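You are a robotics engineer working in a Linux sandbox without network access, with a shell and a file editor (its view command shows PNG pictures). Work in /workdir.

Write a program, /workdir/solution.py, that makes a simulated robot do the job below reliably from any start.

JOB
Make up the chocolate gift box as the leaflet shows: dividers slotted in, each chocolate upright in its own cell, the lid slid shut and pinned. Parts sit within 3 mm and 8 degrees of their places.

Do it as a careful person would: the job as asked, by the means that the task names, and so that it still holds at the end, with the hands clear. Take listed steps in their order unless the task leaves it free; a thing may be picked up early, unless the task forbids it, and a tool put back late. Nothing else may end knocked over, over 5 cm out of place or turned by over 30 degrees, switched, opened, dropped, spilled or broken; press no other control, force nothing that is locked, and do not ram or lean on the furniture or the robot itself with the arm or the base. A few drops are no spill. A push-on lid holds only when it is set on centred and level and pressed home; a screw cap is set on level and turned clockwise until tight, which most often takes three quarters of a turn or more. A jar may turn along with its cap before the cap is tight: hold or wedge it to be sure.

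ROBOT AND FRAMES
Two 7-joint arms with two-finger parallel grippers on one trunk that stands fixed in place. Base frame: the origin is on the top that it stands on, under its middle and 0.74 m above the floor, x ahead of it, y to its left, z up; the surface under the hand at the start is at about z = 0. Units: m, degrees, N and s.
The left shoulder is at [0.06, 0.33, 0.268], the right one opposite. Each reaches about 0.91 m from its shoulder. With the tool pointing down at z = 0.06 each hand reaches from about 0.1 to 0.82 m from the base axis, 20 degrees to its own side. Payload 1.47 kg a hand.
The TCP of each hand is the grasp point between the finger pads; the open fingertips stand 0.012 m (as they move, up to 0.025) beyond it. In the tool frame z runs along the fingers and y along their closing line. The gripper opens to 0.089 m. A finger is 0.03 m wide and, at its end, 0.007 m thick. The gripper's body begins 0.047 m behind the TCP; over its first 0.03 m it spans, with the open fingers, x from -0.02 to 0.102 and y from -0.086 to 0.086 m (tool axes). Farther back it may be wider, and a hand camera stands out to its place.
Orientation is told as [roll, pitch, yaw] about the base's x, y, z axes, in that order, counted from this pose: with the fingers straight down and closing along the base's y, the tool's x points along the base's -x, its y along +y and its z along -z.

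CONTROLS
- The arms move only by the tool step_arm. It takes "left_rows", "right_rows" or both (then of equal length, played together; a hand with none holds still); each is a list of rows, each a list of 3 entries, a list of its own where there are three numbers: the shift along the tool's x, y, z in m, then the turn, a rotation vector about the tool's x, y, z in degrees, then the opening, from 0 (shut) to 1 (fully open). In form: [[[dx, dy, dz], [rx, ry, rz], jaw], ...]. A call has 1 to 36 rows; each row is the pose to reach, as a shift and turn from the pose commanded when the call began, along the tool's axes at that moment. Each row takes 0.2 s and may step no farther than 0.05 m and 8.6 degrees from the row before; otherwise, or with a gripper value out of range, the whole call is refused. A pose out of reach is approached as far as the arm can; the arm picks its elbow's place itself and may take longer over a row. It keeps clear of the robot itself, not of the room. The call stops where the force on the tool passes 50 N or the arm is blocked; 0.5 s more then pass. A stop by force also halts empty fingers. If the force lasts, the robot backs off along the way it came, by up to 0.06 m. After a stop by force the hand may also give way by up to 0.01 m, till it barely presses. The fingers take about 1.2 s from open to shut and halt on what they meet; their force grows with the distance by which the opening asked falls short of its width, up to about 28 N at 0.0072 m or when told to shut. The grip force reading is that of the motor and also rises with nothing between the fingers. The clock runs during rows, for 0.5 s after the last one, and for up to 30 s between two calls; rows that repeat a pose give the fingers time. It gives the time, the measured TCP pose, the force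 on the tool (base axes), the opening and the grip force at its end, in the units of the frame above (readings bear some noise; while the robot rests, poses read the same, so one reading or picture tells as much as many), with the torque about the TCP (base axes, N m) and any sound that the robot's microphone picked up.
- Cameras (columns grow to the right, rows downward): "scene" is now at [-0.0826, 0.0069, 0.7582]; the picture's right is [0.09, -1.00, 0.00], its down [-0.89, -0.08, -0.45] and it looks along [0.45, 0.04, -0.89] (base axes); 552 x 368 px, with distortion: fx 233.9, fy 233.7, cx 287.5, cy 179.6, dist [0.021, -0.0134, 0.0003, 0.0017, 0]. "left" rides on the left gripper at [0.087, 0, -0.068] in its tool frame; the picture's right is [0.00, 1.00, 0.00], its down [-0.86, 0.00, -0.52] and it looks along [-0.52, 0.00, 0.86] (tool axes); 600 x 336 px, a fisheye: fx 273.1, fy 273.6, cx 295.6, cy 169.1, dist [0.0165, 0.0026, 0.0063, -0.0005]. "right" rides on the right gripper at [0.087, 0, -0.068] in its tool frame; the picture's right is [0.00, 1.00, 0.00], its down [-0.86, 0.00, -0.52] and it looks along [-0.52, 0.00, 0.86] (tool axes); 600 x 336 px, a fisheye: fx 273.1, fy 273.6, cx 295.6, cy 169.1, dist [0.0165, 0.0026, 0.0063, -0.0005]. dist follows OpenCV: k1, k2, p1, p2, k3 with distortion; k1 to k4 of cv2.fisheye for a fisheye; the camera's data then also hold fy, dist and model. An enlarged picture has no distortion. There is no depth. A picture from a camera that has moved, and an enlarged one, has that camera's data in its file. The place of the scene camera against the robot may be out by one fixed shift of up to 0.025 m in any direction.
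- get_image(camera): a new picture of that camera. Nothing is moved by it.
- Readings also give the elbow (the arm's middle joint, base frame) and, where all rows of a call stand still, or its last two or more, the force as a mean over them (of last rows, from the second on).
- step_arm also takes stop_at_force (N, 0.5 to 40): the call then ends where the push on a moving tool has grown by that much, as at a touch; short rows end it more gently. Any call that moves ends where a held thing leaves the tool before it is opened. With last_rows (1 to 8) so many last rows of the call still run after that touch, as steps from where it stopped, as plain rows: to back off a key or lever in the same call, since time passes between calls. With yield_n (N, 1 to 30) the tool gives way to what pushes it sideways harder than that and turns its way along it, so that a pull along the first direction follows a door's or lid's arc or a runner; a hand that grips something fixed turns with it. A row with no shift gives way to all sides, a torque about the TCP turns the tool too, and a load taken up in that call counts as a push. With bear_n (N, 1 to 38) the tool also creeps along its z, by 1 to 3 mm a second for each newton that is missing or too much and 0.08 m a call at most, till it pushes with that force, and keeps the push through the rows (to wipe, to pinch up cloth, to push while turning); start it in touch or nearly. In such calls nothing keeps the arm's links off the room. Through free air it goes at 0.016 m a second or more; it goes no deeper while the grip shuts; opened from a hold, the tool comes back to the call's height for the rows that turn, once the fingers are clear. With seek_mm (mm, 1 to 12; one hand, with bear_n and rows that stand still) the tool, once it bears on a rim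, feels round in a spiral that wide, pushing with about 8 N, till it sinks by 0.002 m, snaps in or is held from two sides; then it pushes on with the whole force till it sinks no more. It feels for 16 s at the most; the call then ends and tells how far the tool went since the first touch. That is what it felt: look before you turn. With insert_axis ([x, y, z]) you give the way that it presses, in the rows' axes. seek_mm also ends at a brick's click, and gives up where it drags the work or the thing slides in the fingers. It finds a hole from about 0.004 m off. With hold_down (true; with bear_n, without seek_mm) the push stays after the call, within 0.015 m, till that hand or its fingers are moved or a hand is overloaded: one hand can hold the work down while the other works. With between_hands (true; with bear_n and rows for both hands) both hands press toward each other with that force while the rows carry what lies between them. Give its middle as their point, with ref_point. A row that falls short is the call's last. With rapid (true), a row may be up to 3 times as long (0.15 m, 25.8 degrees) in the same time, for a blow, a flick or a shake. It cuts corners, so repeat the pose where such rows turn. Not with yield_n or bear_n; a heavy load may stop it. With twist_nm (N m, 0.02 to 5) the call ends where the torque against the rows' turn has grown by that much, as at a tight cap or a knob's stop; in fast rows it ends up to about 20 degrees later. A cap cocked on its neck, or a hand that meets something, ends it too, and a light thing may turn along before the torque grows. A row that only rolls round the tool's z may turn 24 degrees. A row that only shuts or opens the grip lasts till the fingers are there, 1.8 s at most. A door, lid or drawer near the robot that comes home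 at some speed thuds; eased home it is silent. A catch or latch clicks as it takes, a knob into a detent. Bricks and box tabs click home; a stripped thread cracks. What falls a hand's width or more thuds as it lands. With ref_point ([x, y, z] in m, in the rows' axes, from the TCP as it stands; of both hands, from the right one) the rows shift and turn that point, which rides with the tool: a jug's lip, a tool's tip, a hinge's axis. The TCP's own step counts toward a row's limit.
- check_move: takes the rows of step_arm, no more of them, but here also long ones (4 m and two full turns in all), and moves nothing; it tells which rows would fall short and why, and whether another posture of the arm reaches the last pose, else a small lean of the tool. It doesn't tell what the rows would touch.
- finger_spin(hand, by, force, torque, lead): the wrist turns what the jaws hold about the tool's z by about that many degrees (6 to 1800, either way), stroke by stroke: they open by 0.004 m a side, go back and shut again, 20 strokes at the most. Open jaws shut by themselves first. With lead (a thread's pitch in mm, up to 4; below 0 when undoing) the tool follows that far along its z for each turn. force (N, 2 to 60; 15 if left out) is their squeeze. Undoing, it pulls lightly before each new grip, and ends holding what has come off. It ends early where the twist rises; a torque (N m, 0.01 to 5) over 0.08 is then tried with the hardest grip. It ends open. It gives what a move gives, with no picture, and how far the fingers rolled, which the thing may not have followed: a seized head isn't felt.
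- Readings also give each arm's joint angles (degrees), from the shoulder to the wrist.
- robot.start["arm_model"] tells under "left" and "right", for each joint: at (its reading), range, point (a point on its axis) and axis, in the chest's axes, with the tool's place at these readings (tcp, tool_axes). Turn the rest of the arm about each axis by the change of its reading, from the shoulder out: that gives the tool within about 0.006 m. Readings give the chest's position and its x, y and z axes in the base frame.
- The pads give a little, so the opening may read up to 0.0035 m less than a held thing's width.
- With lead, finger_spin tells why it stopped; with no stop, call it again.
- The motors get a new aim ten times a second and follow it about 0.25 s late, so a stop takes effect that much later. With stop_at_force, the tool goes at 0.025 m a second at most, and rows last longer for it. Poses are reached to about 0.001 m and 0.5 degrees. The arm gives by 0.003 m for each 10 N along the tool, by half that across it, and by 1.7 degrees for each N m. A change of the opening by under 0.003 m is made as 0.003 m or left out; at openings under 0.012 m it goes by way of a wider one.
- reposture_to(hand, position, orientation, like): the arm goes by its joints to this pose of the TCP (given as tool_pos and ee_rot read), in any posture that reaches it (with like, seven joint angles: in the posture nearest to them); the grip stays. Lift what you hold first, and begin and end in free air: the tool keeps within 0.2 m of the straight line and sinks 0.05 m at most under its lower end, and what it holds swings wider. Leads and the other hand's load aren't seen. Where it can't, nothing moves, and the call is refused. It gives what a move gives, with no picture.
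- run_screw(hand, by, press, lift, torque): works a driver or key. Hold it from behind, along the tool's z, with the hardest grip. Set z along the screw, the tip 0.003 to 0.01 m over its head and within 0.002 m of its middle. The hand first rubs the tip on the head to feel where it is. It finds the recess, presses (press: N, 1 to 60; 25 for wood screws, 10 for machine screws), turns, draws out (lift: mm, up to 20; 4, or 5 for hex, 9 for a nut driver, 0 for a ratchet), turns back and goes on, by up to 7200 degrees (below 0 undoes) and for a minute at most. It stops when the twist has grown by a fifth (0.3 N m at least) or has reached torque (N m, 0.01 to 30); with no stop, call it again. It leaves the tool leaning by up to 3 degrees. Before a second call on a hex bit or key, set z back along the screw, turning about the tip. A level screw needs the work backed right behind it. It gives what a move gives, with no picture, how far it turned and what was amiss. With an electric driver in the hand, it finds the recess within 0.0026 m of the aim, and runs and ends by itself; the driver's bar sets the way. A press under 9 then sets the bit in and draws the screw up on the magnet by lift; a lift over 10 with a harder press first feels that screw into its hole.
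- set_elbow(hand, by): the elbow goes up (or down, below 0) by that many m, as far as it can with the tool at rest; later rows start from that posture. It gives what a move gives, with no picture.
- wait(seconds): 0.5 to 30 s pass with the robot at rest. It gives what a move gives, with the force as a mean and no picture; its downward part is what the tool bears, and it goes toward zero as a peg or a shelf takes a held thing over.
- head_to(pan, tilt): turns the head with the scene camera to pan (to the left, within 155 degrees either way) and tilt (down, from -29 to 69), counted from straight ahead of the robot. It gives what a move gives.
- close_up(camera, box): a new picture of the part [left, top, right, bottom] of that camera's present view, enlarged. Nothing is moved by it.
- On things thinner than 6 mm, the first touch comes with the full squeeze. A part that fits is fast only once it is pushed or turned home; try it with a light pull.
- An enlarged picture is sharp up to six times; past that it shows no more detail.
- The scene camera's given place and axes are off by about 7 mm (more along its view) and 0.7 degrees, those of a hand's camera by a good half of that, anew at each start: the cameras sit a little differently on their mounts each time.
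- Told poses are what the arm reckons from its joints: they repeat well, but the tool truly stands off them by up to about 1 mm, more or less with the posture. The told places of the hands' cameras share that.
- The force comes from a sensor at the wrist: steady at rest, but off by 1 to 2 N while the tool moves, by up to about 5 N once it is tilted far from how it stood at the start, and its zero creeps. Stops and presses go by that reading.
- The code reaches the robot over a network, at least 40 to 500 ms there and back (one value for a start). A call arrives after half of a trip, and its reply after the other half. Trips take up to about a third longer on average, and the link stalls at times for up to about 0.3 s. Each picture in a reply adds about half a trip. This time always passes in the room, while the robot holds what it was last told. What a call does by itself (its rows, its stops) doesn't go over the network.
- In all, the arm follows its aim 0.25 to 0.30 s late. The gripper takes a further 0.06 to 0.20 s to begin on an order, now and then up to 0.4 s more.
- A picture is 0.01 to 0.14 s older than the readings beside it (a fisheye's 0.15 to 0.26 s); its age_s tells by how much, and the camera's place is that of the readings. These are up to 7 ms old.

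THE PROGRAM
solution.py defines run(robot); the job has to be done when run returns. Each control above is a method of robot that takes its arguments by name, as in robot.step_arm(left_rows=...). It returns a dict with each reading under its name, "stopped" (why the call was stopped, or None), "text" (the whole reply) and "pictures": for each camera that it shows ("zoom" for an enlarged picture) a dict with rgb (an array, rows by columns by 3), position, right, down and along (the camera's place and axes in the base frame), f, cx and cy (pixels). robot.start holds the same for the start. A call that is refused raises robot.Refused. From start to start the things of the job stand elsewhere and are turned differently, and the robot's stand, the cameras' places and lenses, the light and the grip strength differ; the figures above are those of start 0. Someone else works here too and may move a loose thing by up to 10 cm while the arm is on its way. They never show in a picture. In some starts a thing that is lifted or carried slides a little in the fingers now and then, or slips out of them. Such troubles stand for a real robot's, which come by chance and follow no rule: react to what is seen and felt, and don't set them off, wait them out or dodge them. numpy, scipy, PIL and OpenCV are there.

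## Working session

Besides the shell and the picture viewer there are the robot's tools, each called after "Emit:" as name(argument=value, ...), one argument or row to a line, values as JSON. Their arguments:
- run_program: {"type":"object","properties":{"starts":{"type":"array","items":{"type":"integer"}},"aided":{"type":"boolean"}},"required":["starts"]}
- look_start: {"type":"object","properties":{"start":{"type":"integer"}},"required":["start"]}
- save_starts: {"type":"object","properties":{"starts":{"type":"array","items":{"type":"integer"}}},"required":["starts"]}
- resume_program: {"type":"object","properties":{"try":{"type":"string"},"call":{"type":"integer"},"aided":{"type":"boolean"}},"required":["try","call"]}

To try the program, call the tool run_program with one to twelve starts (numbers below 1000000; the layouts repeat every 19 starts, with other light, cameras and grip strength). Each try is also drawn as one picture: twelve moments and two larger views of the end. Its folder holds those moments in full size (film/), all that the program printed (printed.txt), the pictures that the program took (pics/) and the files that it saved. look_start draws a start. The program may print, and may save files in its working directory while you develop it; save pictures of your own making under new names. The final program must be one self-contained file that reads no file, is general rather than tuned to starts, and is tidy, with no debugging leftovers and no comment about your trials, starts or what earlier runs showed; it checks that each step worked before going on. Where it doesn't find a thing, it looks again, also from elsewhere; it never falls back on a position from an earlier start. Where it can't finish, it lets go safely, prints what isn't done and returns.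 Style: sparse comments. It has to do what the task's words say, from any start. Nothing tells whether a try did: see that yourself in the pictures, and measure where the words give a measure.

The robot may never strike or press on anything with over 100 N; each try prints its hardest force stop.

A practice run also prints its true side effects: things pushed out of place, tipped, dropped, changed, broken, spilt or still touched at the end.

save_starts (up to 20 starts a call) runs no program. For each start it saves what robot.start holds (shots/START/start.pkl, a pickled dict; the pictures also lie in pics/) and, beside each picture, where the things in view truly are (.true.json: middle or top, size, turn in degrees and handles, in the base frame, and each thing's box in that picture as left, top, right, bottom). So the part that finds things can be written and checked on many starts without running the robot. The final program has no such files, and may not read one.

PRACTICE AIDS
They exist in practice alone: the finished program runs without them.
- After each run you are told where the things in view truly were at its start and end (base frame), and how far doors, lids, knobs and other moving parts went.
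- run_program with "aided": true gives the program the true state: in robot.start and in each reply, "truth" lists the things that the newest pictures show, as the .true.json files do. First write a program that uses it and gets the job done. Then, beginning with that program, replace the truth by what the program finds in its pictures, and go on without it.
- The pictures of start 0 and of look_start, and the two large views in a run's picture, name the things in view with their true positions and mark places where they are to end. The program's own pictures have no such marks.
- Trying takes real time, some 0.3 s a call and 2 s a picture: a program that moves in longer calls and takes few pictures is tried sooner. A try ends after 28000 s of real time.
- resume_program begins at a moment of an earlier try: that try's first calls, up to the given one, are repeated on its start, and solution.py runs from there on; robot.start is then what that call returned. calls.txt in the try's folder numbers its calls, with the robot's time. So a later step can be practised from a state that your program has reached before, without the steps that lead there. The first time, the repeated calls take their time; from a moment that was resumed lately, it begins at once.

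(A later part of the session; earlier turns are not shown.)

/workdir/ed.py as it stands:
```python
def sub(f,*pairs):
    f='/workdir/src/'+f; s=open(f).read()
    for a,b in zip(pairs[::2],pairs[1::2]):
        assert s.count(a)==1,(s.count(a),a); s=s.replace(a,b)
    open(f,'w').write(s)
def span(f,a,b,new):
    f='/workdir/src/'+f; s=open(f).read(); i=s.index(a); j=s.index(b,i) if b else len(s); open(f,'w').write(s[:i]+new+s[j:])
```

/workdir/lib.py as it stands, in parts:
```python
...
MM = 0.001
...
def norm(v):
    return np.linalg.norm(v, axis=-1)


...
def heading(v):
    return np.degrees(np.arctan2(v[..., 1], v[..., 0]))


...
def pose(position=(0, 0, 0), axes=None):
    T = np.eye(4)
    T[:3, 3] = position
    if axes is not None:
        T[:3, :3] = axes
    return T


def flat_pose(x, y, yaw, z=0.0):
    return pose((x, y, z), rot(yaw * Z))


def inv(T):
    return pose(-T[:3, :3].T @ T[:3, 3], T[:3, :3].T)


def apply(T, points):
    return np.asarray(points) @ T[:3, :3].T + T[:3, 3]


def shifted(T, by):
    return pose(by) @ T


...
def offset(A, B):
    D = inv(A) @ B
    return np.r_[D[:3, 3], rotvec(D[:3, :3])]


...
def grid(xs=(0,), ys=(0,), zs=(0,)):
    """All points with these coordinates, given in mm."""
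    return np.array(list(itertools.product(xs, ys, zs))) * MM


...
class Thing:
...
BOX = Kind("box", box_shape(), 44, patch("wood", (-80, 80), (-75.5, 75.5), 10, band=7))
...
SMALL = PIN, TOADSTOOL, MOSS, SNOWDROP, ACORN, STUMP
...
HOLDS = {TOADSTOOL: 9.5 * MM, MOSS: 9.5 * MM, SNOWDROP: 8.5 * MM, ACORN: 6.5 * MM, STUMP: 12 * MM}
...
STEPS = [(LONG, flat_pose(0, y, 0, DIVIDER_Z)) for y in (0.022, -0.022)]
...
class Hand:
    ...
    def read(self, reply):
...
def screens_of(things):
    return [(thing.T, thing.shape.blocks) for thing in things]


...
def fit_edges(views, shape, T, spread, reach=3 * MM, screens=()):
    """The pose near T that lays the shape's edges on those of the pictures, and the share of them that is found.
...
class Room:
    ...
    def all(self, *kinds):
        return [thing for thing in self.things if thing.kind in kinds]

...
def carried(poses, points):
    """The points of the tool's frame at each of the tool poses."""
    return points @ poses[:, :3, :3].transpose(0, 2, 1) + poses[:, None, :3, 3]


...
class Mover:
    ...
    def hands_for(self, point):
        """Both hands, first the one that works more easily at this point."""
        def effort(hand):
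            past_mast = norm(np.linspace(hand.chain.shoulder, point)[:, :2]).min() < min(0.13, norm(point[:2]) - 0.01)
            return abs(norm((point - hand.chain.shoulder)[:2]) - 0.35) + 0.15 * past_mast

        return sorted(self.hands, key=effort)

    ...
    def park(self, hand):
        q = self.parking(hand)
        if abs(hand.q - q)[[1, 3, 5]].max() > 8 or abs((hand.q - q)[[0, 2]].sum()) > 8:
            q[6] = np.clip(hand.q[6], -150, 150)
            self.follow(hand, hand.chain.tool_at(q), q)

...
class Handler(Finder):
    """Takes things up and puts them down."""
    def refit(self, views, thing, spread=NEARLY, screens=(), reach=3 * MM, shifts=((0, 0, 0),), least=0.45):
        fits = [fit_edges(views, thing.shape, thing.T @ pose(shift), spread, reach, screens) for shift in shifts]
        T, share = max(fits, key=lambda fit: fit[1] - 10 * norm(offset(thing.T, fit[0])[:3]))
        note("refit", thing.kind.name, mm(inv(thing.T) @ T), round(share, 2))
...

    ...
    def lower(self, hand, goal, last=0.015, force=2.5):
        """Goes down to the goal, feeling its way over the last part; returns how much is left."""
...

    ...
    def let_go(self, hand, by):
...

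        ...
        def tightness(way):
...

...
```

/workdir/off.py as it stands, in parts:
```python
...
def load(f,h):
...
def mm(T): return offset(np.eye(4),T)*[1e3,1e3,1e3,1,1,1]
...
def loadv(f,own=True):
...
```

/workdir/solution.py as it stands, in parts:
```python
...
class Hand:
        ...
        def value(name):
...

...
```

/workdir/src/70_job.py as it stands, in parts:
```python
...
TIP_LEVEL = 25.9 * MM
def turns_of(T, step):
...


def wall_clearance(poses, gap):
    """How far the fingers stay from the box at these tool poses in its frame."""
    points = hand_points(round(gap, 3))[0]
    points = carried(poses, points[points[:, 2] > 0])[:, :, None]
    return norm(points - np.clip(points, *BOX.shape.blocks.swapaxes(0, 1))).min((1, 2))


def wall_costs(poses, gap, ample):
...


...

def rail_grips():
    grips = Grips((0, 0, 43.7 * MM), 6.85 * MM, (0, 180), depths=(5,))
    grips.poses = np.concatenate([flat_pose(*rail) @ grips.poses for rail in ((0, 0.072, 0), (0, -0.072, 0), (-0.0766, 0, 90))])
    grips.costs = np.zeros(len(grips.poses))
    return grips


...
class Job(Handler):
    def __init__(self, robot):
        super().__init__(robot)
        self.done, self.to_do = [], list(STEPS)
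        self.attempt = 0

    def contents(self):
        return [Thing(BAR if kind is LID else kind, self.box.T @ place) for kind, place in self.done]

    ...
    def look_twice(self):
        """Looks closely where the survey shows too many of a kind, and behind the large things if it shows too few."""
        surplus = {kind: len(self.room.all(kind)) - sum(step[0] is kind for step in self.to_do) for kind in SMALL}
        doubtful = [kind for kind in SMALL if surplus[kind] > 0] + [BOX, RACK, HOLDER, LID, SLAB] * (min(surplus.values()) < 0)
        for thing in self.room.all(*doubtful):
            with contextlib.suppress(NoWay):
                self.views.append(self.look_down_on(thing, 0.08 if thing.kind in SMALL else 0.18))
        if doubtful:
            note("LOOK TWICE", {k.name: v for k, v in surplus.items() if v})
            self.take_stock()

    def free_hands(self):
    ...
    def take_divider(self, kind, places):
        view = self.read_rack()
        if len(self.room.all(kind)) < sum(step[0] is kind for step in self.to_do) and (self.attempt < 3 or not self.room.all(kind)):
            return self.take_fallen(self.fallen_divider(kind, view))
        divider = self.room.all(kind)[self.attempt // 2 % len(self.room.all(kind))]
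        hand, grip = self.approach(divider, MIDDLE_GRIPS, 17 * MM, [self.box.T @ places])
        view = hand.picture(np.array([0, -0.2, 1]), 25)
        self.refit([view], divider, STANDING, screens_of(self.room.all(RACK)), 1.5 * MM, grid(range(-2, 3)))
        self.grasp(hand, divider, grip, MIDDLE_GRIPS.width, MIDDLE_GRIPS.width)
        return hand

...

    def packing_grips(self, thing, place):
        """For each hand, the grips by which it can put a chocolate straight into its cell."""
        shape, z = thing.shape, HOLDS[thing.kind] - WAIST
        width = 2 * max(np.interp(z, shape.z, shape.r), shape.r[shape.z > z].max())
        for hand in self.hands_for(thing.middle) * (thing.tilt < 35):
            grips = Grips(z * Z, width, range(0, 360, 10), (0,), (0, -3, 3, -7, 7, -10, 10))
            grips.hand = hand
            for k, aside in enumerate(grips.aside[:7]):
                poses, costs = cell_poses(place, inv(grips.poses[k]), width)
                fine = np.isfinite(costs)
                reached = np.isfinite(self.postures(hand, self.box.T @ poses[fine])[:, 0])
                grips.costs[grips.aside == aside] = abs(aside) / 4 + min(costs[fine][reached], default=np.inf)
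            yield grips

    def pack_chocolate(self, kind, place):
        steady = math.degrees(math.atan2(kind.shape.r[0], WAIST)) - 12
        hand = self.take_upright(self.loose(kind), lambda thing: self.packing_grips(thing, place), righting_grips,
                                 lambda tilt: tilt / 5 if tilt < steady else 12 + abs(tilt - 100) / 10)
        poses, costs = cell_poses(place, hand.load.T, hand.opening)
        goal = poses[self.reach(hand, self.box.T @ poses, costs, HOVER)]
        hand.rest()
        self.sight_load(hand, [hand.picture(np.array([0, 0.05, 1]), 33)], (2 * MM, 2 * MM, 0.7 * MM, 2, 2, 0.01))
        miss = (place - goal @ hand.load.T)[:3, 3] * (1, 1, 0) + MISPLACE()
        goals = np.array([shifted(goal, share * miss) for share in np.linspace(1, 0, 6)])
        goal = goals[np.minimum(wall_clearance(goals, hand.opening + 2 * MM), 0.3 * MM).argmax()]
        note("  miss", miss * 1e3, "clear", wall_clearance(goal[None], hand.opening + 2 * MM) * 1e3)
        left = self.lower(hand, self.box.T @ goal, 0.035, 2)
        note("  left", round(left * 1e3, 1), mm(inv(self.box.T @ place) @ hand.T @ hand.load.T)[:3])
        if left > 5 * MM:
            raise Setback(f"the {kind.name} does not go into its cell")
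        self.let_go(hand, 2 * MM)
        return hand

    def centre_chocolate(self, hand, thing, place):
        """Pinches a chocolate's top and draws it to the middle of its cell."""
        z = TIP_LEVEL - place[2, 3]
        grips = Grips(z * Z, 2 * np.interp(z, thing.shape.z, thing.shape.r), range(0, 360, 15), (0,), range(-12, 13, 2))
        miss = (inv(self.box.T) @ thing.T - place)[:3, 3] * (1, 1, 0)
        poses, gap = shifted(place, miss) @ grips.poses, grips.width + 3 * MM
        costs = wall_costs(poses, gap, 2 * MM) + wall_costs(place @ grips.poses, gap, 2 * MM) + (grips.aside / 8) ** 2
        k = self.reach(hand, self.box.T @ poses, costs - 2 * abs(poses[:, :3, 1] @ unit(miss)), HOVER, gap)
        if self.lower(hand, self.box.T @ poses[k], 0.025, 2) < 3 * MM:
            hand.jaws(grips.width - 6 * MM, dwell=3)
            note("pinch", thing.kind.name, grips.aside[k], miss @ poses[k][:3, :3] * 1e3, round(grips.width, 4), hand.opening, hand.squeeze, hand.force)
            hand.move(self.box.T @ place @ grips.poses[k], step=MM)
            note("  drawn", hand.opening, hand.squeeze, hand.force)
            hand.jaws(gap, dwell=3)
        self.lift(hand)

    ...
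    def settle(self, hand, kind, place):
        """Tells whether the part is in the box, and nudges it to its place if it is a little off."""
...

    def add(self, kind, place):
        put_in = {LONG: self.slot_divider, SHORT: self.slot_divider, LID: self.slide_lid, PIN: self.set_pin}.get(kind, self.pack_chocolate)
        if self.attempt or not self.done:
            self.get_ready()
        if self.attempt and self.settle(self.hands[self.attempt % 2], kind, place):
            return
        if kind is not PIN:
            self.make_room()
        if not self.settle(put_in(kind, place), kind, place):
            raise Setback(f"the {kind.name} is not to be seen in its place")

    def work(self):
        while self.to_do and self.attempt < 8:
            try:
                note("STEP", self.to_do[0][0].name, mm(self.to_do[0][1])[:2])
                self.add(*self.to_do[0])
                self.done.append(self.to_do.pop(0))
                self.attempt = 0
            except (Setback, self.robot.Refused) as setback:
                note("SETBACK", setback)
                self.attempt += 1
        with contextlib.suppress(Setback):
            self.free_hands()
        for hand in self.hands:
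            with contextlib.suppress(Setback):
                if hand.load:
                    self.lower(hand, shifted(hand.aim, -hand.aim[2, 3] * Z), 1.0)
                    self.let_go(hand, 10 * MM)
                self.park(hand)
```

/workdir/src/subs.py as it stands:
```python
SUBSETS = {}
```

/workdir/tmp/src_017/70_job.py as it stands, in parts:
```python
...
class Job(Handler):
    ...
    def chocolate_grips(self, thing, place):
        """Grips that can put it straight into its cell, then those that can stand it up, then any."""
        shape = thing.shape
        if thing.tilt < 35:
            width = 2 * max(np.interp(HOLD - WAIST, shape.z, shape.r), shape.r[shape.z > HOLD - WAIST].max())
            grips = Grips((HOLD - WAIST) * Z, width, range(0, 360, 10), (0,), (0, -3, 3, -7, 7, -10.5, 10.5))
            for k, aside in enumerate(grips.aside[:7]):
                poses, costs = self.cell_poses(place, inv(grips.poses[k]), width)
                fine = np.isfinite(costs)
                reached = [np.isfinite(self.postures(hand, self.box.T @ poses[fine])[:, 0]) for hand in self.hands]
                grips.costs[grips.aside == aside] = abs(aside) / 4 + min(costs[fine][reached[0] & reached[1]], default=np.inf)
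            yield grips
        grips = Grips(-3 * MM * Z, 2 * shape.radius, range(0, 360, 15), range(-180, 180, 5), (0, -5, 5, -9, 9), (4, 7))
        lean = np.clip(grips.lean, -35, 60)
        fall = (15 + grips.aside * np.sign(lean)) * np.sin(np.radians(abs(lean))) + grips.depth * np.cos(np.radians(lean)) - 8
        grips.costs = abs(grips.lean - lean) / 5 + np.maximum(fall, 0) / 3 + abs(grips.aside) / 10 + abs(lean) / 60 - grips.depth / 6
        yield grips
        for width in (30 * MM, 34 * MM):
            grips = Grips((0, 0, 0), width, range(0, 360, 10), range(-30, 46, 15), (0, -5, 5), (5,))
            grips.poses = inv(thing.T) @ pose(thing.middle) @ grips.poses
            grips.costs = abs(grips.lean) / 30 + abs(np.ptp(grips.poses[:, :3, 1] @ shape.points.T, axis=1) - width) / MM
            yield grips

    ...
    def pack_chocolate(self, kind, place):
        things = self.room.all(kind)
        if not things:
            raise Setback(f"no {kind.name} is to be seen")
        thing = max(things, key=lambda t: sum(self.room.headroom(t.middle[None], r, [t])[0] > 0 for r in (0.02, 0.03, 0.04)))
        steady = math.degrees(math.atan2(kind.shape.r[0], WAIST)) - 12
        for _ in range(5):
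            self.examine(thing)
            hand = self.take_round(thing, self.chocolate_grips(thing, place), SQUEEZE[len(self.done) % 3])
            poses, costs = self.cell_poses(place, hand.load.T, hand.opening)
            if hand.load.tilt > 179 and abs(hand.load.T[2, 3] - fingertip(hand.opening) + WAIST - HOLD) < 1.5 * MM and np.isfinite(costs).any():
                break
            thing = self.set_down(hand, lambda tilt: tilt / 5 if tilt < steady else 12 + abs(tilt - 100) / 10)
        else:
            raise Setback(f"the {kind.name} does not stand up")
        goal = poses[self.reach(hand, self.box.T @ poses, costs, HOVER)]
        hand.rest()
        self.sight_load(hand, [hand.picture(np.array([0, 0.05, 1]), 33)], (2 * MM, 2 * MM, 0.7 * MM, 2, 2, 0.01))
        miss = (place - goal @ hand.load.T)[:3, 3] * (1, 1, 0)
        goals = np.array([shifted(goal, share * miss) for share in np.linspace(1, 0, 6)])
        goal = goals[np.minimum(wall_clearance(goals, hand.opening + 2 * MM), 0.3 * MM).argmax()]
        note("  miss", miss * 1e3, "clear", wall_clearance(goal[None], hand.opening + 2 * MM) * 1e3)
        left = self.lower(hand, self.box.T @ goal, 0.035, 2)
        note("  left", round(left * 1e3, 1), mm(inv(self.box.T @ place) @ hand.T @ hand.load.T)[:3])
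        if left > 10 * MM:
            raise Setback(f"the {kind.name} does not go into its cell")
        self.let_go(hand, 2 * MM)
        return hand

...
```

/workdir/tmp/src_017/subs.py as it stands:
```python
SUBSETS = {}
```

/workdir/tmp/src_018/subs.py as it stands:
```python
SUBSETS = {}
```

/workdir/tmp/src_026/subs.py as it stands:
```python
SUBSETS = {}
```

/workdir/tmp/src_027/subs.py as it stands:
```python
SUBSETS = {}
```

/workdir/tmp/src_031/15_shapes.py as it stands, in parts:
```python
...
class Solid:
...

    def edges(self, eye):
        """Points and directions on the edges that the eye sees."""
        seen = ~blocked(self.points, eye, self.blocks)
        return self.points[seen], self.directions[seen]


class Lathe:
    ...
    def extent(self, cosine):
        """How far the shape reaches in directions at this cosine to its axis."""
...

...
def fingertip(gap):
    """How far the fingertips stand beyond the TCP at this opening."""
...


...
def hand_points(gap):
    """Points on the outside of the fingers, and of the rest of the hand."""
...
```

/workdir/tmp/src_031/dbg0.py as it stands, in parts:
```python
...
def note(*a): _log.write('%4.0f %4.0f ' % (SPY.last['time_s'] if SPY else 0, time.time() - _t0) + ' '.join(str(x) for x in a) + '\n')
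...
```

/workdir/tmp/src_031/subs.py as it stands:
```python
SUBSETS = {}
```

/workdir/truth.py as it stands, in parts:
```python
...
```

```bash
cd /workdir && cat > tmp/j.py <<'EOF'
from off import *
lib.note=lambda *a:0
R=[]
for pat in sys.argv[1:]:
  for r in sorted(glob.glob(f'runs/{pat}_*')):
    log=open(r+'/log.txt').read()
    if 'STEP lid' not in log: continue
    run=r[5:]; files=sorted(glob.glob(r+'/v*.pkl')); tg=[pickle.load(open(f,'rb'))['tag'] for f in files]
    first=[k for k,t in enumerate(tg) if 'take_lid' in t][0]
    ms=[k for k in range(first) if 'measure' in tg[k]][-2:]
    views=[loadv(files[k]) for k in ms]; tr=views[-1].truth
    box=[t for t in tr if 'box' in t['name']][0]; B=Thing(BOX,flat_pose(*box['centre'][:2],box['yaw']))
    C=lambda but:[Thing(k,B.T@p) for i,(k,p) in enumerate(STEPS[:13]) if i!=but]
    Handler.refit(None,views,B,screens=screens_of(C(-1)))
    row=[]
    for i in range(4,13):
        kind,place=STEPS[i]; T0=B.T@place
        fits=[fit_edges(views,kind.shape,T0@pose(s),(3*MM,3*MM,.3*MM,1,1,.01),2.5*MM,screens_of([B,*C(i)])) for s in grid(range(-6,7,3),range(-6,7,3))]
        T,share=max(fits,key=lambda f:f[1]-10*norm(offset(T0,f[0])[:3]))
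        e=min([apply(inv(flat_pose(*box['centre'][:2],heading(B.T[:3,0]))),t['centre'])-place[:3,3] for t in tr if kind.name+' choc' in t['name']],key=norm)[:2]*1e3
        row.append((share,*(offset(T0,T)[:2]*1e3),*e))
    row=np.array(row); R.append(row); print(run,row[:,0],'off',norm(row[:,1:3]).round(1),flush=True)
R=np.array(R); print('min share',R[:,:,0].min(0)); D=R[:,:,1:3]-R[:,:,3:]; D-=D.mean(1,keepdims=True); print('rms',np.sqrt((D**2).mean(0)).T, 'max',norm(D).max(0))
EOF
(python3 tmp/j.py 026 > tmp/j1.txt &  python3 tmp/j.py 027 031 > tmp/j2.txt; wait); cat tmp/j1.txt tmp/j2.txt
```

```text
026_start38 [0.86 0.69 0.66 0.65 0.93 0.88 0.97 0.69 0.96] off [0.7 0.8 0.9 0.6 0.6 0.7 1.  0.5 0.9]
026_start39 [0.88 0.65 0.61 0.6  0.94 0.86 0.93 0.58 0.83] off [1.  0.5 1.7 0.2 0.  0.7 0.4 1.6 0.3]
026_start40 [0.93 0.68 0.66 0.59 0.97 0.86 0.84 0.67 0.87] off [0.1 0.4 1.8 0.5 0.8 1.1 0.7 1.3 1.3]
026_start42 [0.83 0.59 0.65 0.64 0.88 0.86 0.89 0.68 0.84] off [1.3 1.  1.  0.6 1.6 0.6 0.  1.  0.2]
026_start43 [0.89 0.64 0.63 0.63 0.97 0.87 0.9  0.64 0.9 ] off [1.4 1.  2.2 0.6 0.7 0.8 0.8 0.9 0.8]
026_start45 [0.92 0.69 0.65 0.66 0.99 0.96 0.94 0.69 0.96] off [0.2 0.2 1.  0.4 0.6 0.8 0.9 1.3 1.8]
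026_start46 [0.93 0.65 0.69 0.59 0.99 0.88 0.81 0.58 0.93] off [0.2 0.4 1.1 0.4 0.7 0.7 0.5 1.3 1. ]
026_start47 [0.87 0.66 0.69 0.63 0.89 0.79 0.95 0.65 0.94] off [0.8 1.6 0.9 0.4 1.3 0.5 0.2 1.1 1.5]
026_start48 [0.86 0.64 0.65 0.68 0.92 0.85 0.97 0.7  0.94] off [0.3 0.5 1.1 0.9 0.4 1.2 0.5 0.8 0.2]
026_start49 [0.97 0.75 0.81 0.69 0.93 0.92 1.   0.82 0.96] off [0.3 0.4 0.2 1.7 0.2 0.1 0.7 1.1 0.5]
026_start52 [0.7  0.55 0.71 0.51 0.84 0.69 0.7  0.6  0.79] off [0.8 1.  1.  0.9 1.  1.8 0.4 0.4 0.9]
min share [0.7  0.55 0.61 0.51 0.84 0.69 0.7  0.58 0.79]
rms [[0.22 0.36 0.75 0.39 0.3  0.54 0.34 0.26 0.42]
 [0.24 0.39 0.44 0.34 0.38 0.34 0.31 0.54 0.25]] max [0.52 0.86 1.26 0.77 1.   1.49 0.73 0.83 0.84]
027_start61 [0.95 0.65 0.7  0.64 0.98 0.94 1.   0.7  0.93] off [0.3 0.4 2.1 0.4 1.3 0.3 0.3 0.4 1.4]
027_start62 [0.86 0.66 0.63 0.63 0.97 0.84 0.94 0.56 0.88] off [0.8 0.7 1.3 1.  3.5 0.8 0.7 0.6 1. ]
027_start65 [0.89 0.68 0.71 0.68 0.98 0.94 0.88 0.71 0.92] off [1.2 0.6 1.  0.7 1.2 0.4 0.6 0.8 1.2]
027_start67 [0.77 0.65 0.58 0.57 0.87 0.73 0.94 0.64 0.84] off [0.6 0.6 0.6 0.6 3.4 1.1 1.1 1.4 0.5]
027_start68 [0.79 0.56 0.67 0.63 0.97 0.87 0.97 0.62 0.84] off [0.5 0.5 0.8 0.3 0.2 0.2 0.6 2.  0.6]
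027_start70 [0.82 0.62 0.55 0.56 0.94 0.83 0.9  0.66 0.9 ] off [1.9 1.  1.1 0.2 0.6 0.6 0.8 1.1 0.5]
027_start72 [0.92 0.66 0.69 0.64 0.97 0.98 0.98 0.7  0.97] off [0.9 0.5 0.9 0.1 0.5 0.6 0.3 0.6 0.4]
027_start73 [0.84 0.64 0.58 0.57 0.98 0.82 0.85 0.58 0.81] off [1.3 0.3 0.8 0.1 0.4 0.6 0.5 1.3 1.4]
027_start75 [0.82 0.62 0.68 0.62 0.96 0.85 0.97 0.62 0.92] off [0.3 0.5 0.3 0.3 0.1 0.7 0.2 1.2 1.1]
027_start79 [0.79 0.61 0.62 0.65 0.95 0.79 0.98 0.67 0.74] off [0.9 0.8 1.2 0.1 0.4 0.6 0.6 0.8 0.1]
027_start80 [0.94 0.66 0.71 0.62 0.97 0.9  0.87 0.67 0.9 ] off [1.8 0.3 0.4 0.1 1.5 0.1 0.4 1.  0.6]
031_start118 [0.89 0.64 0.69 0.63 0.95 0.94 0.97 0.68 0.92] off [1.7 0.8 0.8 0.1 0.1 0.7 0.2 0.6 0.3]
031_start136 [0.9  0.67 0.69 0.62 0.98 0.91 0.97 0.62 0.97] off [0.2 0.8 1.3 0.2 0.3 0.3 0.6 0.6 0.4]
031_start137 [0.97 0.72 0.66 0.65 0.99 0.96 0.98 0.77 0.96] off [1.  1.  0.9 0.5 0.3 0.2 1.  1.1 1.4]
031_start155 [0.78 0.64 0.59 0.59 0.86 0.69 0.89 0.66 0.78] off [0.6 1.  1.3 0.9 1.8 1.  0.4 0.5 0.2]
031_start156 [0.86 0.62 0.64 0.6  0.83 0.84 0.86 0.68 0.76] off [0.7 0.7 1.2 0.7 0.7 0.4 0.8 1.4 1.1]
031_start87 [0.83 0.64 0.75 0.71 1.   0.9  0.99 0.72 0.95] off [1.2 0.3 0.4 0.3 0.3 0.5 0.9 1.  0.7]
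031_start99 [0.88 0.62 0.65 0.63 0.92 0.9  0.88 0.65 0.87] off [1.1 0.6 0.7 0.5 0.5 0.4 0.2 0.2 0.6]
min share [0.77 0.56 0.55 0.56 0.83 0.69 0.85 0.56 0.74]
rms [[0.3  0.33 0.56 0.29 0.32 0.21 0.31 0.51 0.31]
 [0.31 0.32 0.53 0.27 0.33 0.35 0.31 0.39 0.32]] max [0.83 0.81 1.23 0.76 0.69 0.69 0.69 1.24 0.67]
```

```bash
cd /workdir && cat ed.py && cat > tmp/e.py <<'EOF'
import sys; sys.path.insert(0,'/workdir')
from ed import *
sub('15_shapes.py','''    def edges(self, eye):
        """Points and directions on the outline,''','''    def distance(self, points):
        cosines = np.cos(np.radians(np.arange(0, 181, 10)))
        reach = points[..., 2:] * cosines + norm(points[..., None, :2]) * np.sqrt(1 - cosines ** 2)
        return (reach - self.extent(cosines)).max(-1)

    def edges(self, eye):
        """Points and directions on the outline,''')
span('70_job.py','def wall_clearance(poses, gap):','def rail_grips():','''def finger_ends(poses, gap):
    points = hand_points(round(gap, 3))[0]
    return carried(poses, points[points[:, 2] > 0])


def wall_clearance(poses, gap):
    """How far the fingers stay from the box at these tool poses in its frame."""
    points = finger_ends(poses, gap)[:, :, None]
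    return norm(points - np.clip(points, *BOX.shape.blocks.swapaxes(0, 1))).min((1, 2))


''')
sub('70_job.py','''    def packing_grips(self, thing, place):''','''    def tightness(self, poses, gap, ample):
        """A cost for how near the fingers come to the walls and the packed chocolates, at these tool poses in the box's frame."""
        clearances = [wall_clearance(poses, gap)]
        clearances += [kind.shape.distance(finger_ends(inv(place) @ poses, gap)).min(1) for kind, place in self.done.values() if kind in HOLDS]
        return np.where(clearances[0] > 0.3 * MM, np.maximum(0, ample - np.array(clearances)).sum(0) / MM, np.inf)

    def cell_poses(self, place, held, width):
        """Tool poses in the box's frame for letting a chocolate go above its place, and their costs."""
        poses = turns_of(shifted(place, 11.5 * MM * Z), 5) @ inv(held)
        poses[:, 2, 3] = np.maximum(poses[:, 2, 3], TIP_LEVEL + fingertip(width))
        return poses, self.tightness(poses, width + 2 * MM, 5 * MM)

    def packing_grips(self, thing, place):''',
'poses, costs = cell_poses(place, inv(grips','poses, costs = self.cell_poses(place, inv(grips',
'poses, costs = cell_poses(place, hand.load.T','poses, costs = self.cell_poses(place, hand.load.T',
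'wall_costs(poses, gap, 2 * MM) + wall_costs(place @ grips.poses, gap, 2 * MM)','self.tightness(poses, gap, 2 * MM) + self.tightness(place @ grips.poses, gap, 2 * MM)',
'''        self.done, self.to_do = [], list(STEPS)
        self.attempt = 0
''','''        self.done, self.attempt = {}, 0

    def lacking(self):
        return [kind for k, (kind, _) in enumerate(STEPS) if k not in self.done]
''',
'for kind, place in self.done]','for kind, place in self.done.values()]',
'sum(step[0] is kind for step in self.to_do) for kind in SMALL','self.lacking().count(kind) for kind in SMALL',
'< sum(step[0] is kind for step in self.to_do) and','< self.lacking().count(kind) and',
'def add(self, kind, place):','def add(self, kind, place, again):',
'''        if self.attempt and self.settle(self.hands[self.attempt % 2], kind, place):''',
'''        if (again or self.attempt) and self.settle(self.hands_for(self.box.middle)[self.attempt % 2], kind, place):''')
s=open('src/70_job.py').read()
s=s[:s.index('    def work(self):')]+'''    def take_step(self, k):
        """Gets a part into its place, or sees that it still is there; tells whether that worked."""
        again = self.done.pop(k, None)
        for self.attempt in range(8):
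            try:
                note("STEP", STEPS[k][0].name, mm(STEPS[k][1])[:2], "again" * bool(again))
                self.add(*STEPS[k], again)
            except (Setback, self.robot.Refused) as setback:
                print(f"Setback with the {STEPS[k][0].name}: {setback}.")
            else:
                self.done[k] = STEPS[k]
                return True
        return False

    def work(self):
        # Before the lid goes on, the chocolates are looked over once more, from the corners inward.
        chocolates = sorted((k for k, (kind, _) in enumerate(STEPS) if kind in HOLDS), key=lambda k: -norm(STEPS[k][1][:2, 3]))
        *filling, lid, pin = range(len(STEPS))
        return all(self.take_step(k) for k in (*filling, *chocolates, lid, pin))

    def withdraw(self):
        with contextlib.suppress(Setback):
            self.free_hands()
        for hand in self.hands:
            with contextlib.suppress(Setback):
                if hand.load:
                    self.lower(hand, shifted(hand.aim, -hand.aim[2, 3] * Z), 1.0)
                    self.let_go(hand, 10 * MM)
                self.park(hand)
'''
open('src/70_job.py','w').write(s)
EOF
python3 tmp/e.py && ./build.sh && cat src/37_boards.py | head -90; cat tmp/a.py tmp/c.py
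```

```text
def sub(f,*pairs):
    f='/workdir/src/'+f; s=open(f).read()
    for a,b in zip(pairs[::2],pairs[1::2]):
        assert s.count(a)==1,(s.count(a),a); s=s.replace(a,b)
    open(f,'w').write(s)
def span(f,a,b,new):
    f='/workdir/src/'+f; s=open(f).read(); i=s.index(a); j=s.index(b,i) if b else len(s); open(f,'w').write(s[:i]+new+s[j:])
2103 solution.py
# ---------------------------------------------------------------- dividers in pictures

SLOTS = [pose((0, y * MM, 18.8 * MM)) for y in (-63, 63, -21, 21)]


def divider_in(view, slot):
    """The divider that stands in a slot of the rack, told by the ends and notches along its top, or None."""
    run, shifts = np.arange(-0.1, 0.1, 0.25 * MM), np.arange(-0.018, 0.018, 0.25 * MM)
    top = apply(slot, run[:, None] * X + grid(ys=(-0.6, 0, 0.6), zs=(9.8,))[:, None])
    slope = norm(np.gradient(sample(view.image, view.project(top)).mean(0), axis=0))
    for kind in DIVIDERS:
        marks = [(kind.shape.half - 0.3 * MM, 5, 1)] + [(notch, 25, 2) for notch in kind.shape.notches_on_top]
        scores = np.min([weight * np.interp(shifts + sign * at, run, ndimage.maximum_filter1d(slope, window))
                         for at, window, weight in marks for sign in (-1, 1)], 0)
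        if scores.max() > 0.04:
            return Thing(kind, flat_pose(*apply(slot, shifts[scores.argmax()] * X)[:2], heading(slot[:3, 0]), SLOTS[0][2, 3]))
    return None


def slide_of(view, divider):
    """How far a held divider has slid along its length, by where its colour ends in the picture."""
    eye = apply(inv(divider.T), view.eye)
    outward, half = np.sign(eye[0]) * X, divider.shape.half
    run = np.arange(-0.03, 0.015, 0.25 * MM)[:, None]
    line = (half + run) * outward + grid(ys=(-0.6, 0, 0.6), zs=[8.85 * np.sign(half - abs(eye[0]))])[:, None]
    tints = raw_tones(sample(view.image, view.project(apply(divider.T, line))).mean(0))[:, :2]
    likeness = np.clip(0.13 - norm(tints - np.median(tints[:70], 0)), -0.02, 0.02)
    return run[np.cumsum(likeness).argmax()] * outward


def stray_signs(view, known):
    """For each pixel: whether it shows a divider's wood (1), a known thing (0) or neither (-1), and its edge at twice its angle."""
    tan = coloured(view.tones, "tan")
    told = view.covered(known, 1.5 * MM) | np.isnan(view.tones[..., 0])
    down, right = np.gradient(view.image, axis=(0, 1))
    edge = ((right + 1j * down) ** 2).sum(2)
    edge *= ~view.covered([thing for thing in known if thing.kind in DIVIDERS], MM) / (abs(edge) + 0.025 ** 2)
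    signs = np.float32(np.dstack([np.where(told, 0, 2.0 * tan - 1), edge.real, edge.imag]))
    signs[[0, -1]] = signs[:, [0, -1]] = 0
    return signs


def stray_poses(x):
    """Poses from places and from roll, pitch and yaw."""
    poses = np.tile(np.eye(4), (len(x), 1, 1))
    poses[:, :3, 3], poses[:, :3, :3] = x[:, :3], Rotation.from_euler("xyz", x[:, 3:], degrees=True).as_matrix()
    return poses


def stray_scores(view, signs, shape, poses):
    run = np.linspace(-0.97, 0.97, 18) * shape.half / MM
    face, rims = carried(poses, grid(run, zs=(-6, 0, 6))), view.project(carried(poses, grid(run, (-1.5, 1.5), (-9.85, 9.85))))
    sight = abs(unit(view.eye - poses[:, None, :3, 3]) @ poses[:, :3, :3])[:, 0]
    angle = 2 * np.radians(heading(rims[:, -1] - rims[:, 3]))
    edged = -(sample(signs, rims)[..., 1:].mean(1) * np.c_[np.cos(angle), np.sin(angle)]).sum(1)
    return sample(signs, view.project(face))[..., 0].mean(1) * (sight @ (0, 1, 0.15)) + 0.7 * edged


def find_stray(views, kind, known):
    """The pose of a divider that the pictures show apart from the known things, and the share of its edges that is found."""
    random = np.random.default_rng(0)
    signs, seeds = [stray_signs(view, known) for view in views], []
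    for view, sign in zip(views, signs):
        rays = view.rays(np.argwhere(cv2.erode(sign[..., 0], None) > 0)[:, ::-1])
        seeds += list(view.eye + rays * (random.uniform(0, 0.035, (len(rays), 1)) - view.eye[2]) / rays[:, 2:])
    if len(seeds) < 50:
        raise Setback(f"the {kind.name} is nowhere to be seen")
    fits = []
    for roll in (0, 90):
        x = np.c_[random.choice(seeds, 12000), random.normal((roll, 0, 0), (0, 3, 999), (12000, 3))]
        x[:, :3] += stray_poses(x)[:, :3, 0] * random.uniform(-0.07, 0.07, (len(x), 1))
        for scale in np.geomspace(4, 0.5, 12):
            poses = stray_poses(x)
            scores = sum(stray_scores(view, cv2.GaussianBlur(sign, (0, 0), scale), kind.shape, poses) for view, sign in zip(views, signs))
            scores += 50 * np.minimum(carried(poses, kind.shape.hulls[0])[..., 2].min(1), 0)
            best = x[np.argsort(-scores)[:60]]
            x = np.repeat(best, 40, 0) + random.normal(0, scale, (2400, 6)) * (MM, MM, MM, 3, 1, 0.8) * random.random((2400, 1))
        fits += [fit_edges(views, kind.shape, stray_poses(best)[0] @ pose(axes=rot(flip * X)), (3 * MM, 2 * MM, 2 * MM, 5, 2, 2),
                           2 * MM, screens_of(known)) for flip in (0, 180)]
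    note("stray", [round(f[1], 2) for f in fits])
    # Notches show poorly on one that stands, but it hardly ever lands upside down.
    return max(fits, key=lambda fit: fit[1] - 0.1 * (fit[0][2, 2] < -0.9))


def roll_of(T):
    return math.degrees(math.atan2(T[2, 1], T[2, 2]))
from off import *
lib.note=lambda *a: N.append(a[2:6])
rng=np.random.default_rng(0)
for n in range(19):
    out=[]
    for k in range(4):
        j=layout(n); N=[]; j.room.forget(j.room.all(RACK_FULL,*SMALL)); lid=j.loose(LID); place=STEPS[13][1]
        j.box.T=shifted(j.box.T,rng.normal(0,.006,3)*(1,1,0)*(k>0))
        grips = Grips((PIN_X, 0, 4 * MM), 11.1 * MM, (90, 270), range(-30, 31, 5), (0,), np.arange(0, -8, -1.3))
        grips.costs = abs(grips.lean) / 3 - grips.depth + np.where(15 * np.sin(np.radians(abs(grips.lean))) + grips.depth < 0.1, 0, np.inf)
        try:
            h,g=j.approach(lid,grips,.014,[[j.box.T @ shifted(place, by)] for by in grid((0, 152), zs=(0, 30))])
            j.room.forget([lid]); h.load=Thing(LID,inv(g)); h.gap=0
            j.reach(h,[j.box.T@shifted(place,(.149,0,.005))@g],above=.03); out.append((N[0][0][0],int(N[0][1]),int(N[0][2]),int(h.q[3])))
        except Setback as e: out.append(str(e))
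    print(n,out)
from off import *
N=[]
lib.note=lambda *a: N.append(a)
rng=np.random.default_rng(int(sys.argv[2]) if len(sys.argv)>2 else 0)
pin_grips = Grips(-2 * MM * Z, 18 * MM, range(0, 360, 15), range(-35, 21, 5), (0, -4, 4, -7, 7, -10, 10), (3, 5))
pin_grips.costs = abs(pin_grips.lean) / 30 + abs(pin_grips.aside) / 5 - pin_grips.depth / 3
def attempt(j,thing,place):
    sets=[('F',[pin_grips] if thing.kind is PIN else j.packing_grips(thing,place)),('O',plain_grips(thing) if thing.kind is PIN else righting_grips(thing))]
    for tag,ch in sets:
        for i,g in enumerate(ch):
            try:
                h,_=j.approach(thing,g,.009); return f"{tag}{i}{h.side[0]}"
            except NoWay: pass
    return 'NONE'
for n in eval(sys.argv[1]):
    out=[]; t0=time.time()
    for t in truth(n):
        if 'choc' not in t['name'] and 'lock pin' not in t['name'] or 'box' in t['name']: continue
        kind=PIN if 'pin' in t['name'] else KINDS[t['name'].split()[0]]
        j=layout(n); c=np.array(t['centre'])
        near=min(j.room.all(*SMALL),key=lambda u:norm((u.middle-c)[:2]))
        if norm((near.middle-c)[:2])>.03: near=Thing(kind,pose(c)); j.room.things.append(near)
        j.room.forget(j.room.all(RACK_FULL))
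        if kind is PIN:
            head=near.T[:3,3]; a=heading(head-c); j.room.forget([u for u in j.room.all(LID,*SMALL) if u is not near])
        else: a=rng.uniform(0,360)
        th=Thing(kind,pose(c,rot(a*Z)@rot(t['tilt']*Y))); th.T=shifted(th.T,c-th.middle)
        j.room.forget([near]); j.room.things.append(th)
        place=[p for k,p in STEPS if k is kind][0]
        r=attempt(j,th,place)
        if r[:2]!='F0': out.append(f"{kind.name[:4]}({c[0]*1e3:.0f},{c[1]*1e3:.0f})T{t['tilt']}:{r}")
    print(n,'%.0fs'%(time.time()-t0),' '.join(out),flush=True)
```

```bash
cd /workdir && cat > src/80_run.py <<'EOF'
def run(robot):
    job = Job(robot)
    try:
        job.work()
    finally:
        job.withdraw()
    if job.lacking():
        print("The job is not done. Not in place:", ", ".join(kind.name for kind in job.lacking()))
    else:
        print("The gift box is made up.")
EOF
cat > src/e9.py <<'EOF'
import os, traceback
def print(*a): note('SETBACK', *[str(x).split(': ', 1)[-1] for x in a], traceback.format_exc() if not isinstance(sys.exc_info()[1], (Setback, SPY.Refused)) else '')
import sys
def run(robot):
    key = round(robot.start['left_tool_pos'][0], 4)
    job = Job(Spy(robot)); note(os.getcwd(), robot.start['left_tool_pos'])
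    try:
        if key in SUBSETS:
            STEPS[:] = [STEPS[k] for k in SUBSETS[key]]; Job.look_twice = lambda s: None
            all(job.take_step(k) for k in range(len(STEPS)))
        else: job.work()
        job.withdraw()
    except Exception: note('CRASH', traceback.format_exc())
    note('end', 'NOT DONE' if job.lacking() else 'done', len(job.done))
EOF
cat > clean.py <<'EOF'
# clean.py: builds the final solution.py (no notes, no checks)
import ast,os
os.system('./build.sh >/dev/null')
s=open('solution.py').read().replace(' + MISPLACE()',''); lines=s.split('\n'); drop=set()
for n in ast.walk(ast.parse(s)):
    if isinstance(n,ast.Expr) and isinstance(n.value,ast.Call) and getattr(n.value.func,'id','') in('note','check'): drop|=set(range(n.lineno-1,n.end_lineno))
s='\n'.join(l for k,l in enumerate(lines) if k not in drop); compile(s,'solution.py','exec'); open('solution.py','w').write(s); print(s.count('\n'),'lines')
EOF
cat > tmp/e.py <<'EOF'
import sys; sys.path.insert(0,'/workdir')
from ed import *
sub('70_job.py','''        self.done, self.attempt = {}, 0
''','''        self.done, self.attempt = {}, 0
        # The last two come of pictures that show too little to work with.
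        self.troubles = Setback, robot.Refused, ValueError, cv2.error
''','except (Setback, self.robot.Refused) as setback:','except self.troubles as setback:',
'''        with contextlib.suppress(Setback):
            self.free_hands()
        for hand in self.hands:
            with contextlib.suppress(Setback):''','''        with contextlib.suppress(*self.troubles):
            self.free_hands()
        for hand in self.hands:
            with contextlib.suppress(*self.troubles):''')
EOF
python3 tmp/e.py; python3 clean.py; python3 -m pyflakes solution.py 2>&1 | head
(python3 tmp/a.py > tmp/a.txt 2>&1 & python3 tmp/c.py 'range(19)' > tmp/c.txt 2>&1; wait); cat tmp/a.txt tmp/c.txt
```

```text
2083 lines
python3.13: No module named pyflakes
0 [('r', 270, 10, 157), ('r', 270, 10, 158), ('r', 270, 10, 156), ('r', 270, 10, 159)]
1 [('r', 270, -5, 162), ('r', 270, -5, 163), ('r', 270, -5, 161), ('r', 270, -5, 161)]
2 [('r', 270, 0, 173), ('r', 90, 0, 173), ('r', 90, 0, 173), ('r', 270, 0, 173)]
3 [('r', 270, -10, 148), ('r', 270, -10, 148), ('r', 270, -10, 147), ('r', 270, -10, 148)]
4 ['the right hand finds no free way', 'the right hand finds no free way', 'the right hand finds no free way', 'the right hand finds no free way']
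5 [('r', 270, 0, 170), ('r', 270, 0, 171), ('r', 270, 0, 168), ('r', 270, 0, 172)]
6 [('r', 270, -5, 155), ('r', 270, -5, 156), ('r', 270, -5, 154), ('r', 270, -5, 155)]
7 [('r', 270, 0, 161), ('r', 270, 0, 160), ('r', 270, 0, 161), ('r', 270, 0, 161)]
8 [('r', 270, 0, 155), ('r', 270, 0, 156), ('r', 270, 0, 155), ('r', 270, 0, 156)]
9 [('r', 90, 0, 162), ('r', 90, 0, 161), ('r', 90, 0, 161), ('r', 90, 0, 161)]
10 [('r', 270, 0, 161), ('r', 270, 0, 163), ('r', 270, 0, 162), ('r', 270, 0, 162)]
11 [('r', 270, -10, 171), ('r', 270, -10, 170), ('r', 270, -15, 169), ('r', 270, -10, 171)]
12 [('r', 270, 0, 157), ('r', 270, 0, 157), ('r', 270, 0, 157), ('r', 270, 0, 158)]
13 [('r', 270, 0, 165), ('r', 270, 0, 168), ('r', 270, 0, 166), ('r', 270, 0, 165)]
14 [('r', 270, 0, 155), ('r', 270, 0, 154), ('r', 270, 0, 154), ('r', 270, 0, 155)]
15 [('r', 270, 0, 157), ('r', 270, 0, 157), ('r', 270, 0, 157), ('r', 270, 0, 158)]
16 [('r', 270, 0, 160), ('r', 270, 0, 158), ('r', 270, 0, 160), ('r', 270, 0, 161)]
17 [('r', 270, 0, 147), ('r', 270, 0, 149), ('r', 270, 0, 146), ('r', 270, 0, 147)]
18 [('r', 270, 0, 166), ('r', 270, 0, 163), ('r', 270, 0, 167), ('r', 270, 0, 165)]
0 4s snow(212,-68)T0:F1l
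1 4s moss(197,209)T0:O0l snow(148,108)T121:O0l
2 4s moss(203,310)T0:O0l stum(383,233)T94:O0l snow(415,82)T121:O0l
3 6s moss(145,262)T0:O1l stum(232,386)T0:O0l
4 4s snow(320,50)T121:O0l acor(77,46)T108:O1r toad(82,95)T95:O0l stum(116,237)T0:O0l snow(68,-204)T0:O0r pin(16,189)T78:O0l
5 4s stum(187,190)T0:O0l snow(403,19)T121:O0l snow(151,-186)T0:O0r pin(117,223)T78:O0l
6 3s toad(245,220)T0:O1l
7 3s stum(199,276)T0:O0l pin(357,300)T78:O0l
8 2s 
9 4s acor(214,278)T0:O0l pin(163,231)T78:O0l
10 3s toad(405,68)T95:O1l snow(221,266)T0:O0l
11 4s moss(238,313)T0:O0l snow(126,178)T0:O0l moss(141,-174)T0:O0r toad(318,-33)T95:O1r pin(324,358)T78:O0l
12 2s pin(435,343)T78:O0l
13 3s snow(169,-311)T0:O0r acor(144,-243)T0:O0r pin(267,195)T78:O0l
14 2s moss(309,425)T148:O0l snow(229,233)T121:O0l
15 2s moss(203,284)T180:O0l
16 2s toad(172,201)T0:O0l snow(255,70)T121:O0l toad(232,307)T126:O0l snow(392,213)T121:O0l
17 2s toad(465,207)T95:O0l
18 2s toad(184,-211)T0:O0r pin(153,132)T78:O0l
```

```bash
cd /workdir && python3 subs.py && cp -r src tmp/src_032 && df -h /workdir | tail -1 && du -sh runs
```

```text
2177 solution.py
/dev/vda        252G   13G   70G  15% /
11G	runs
```

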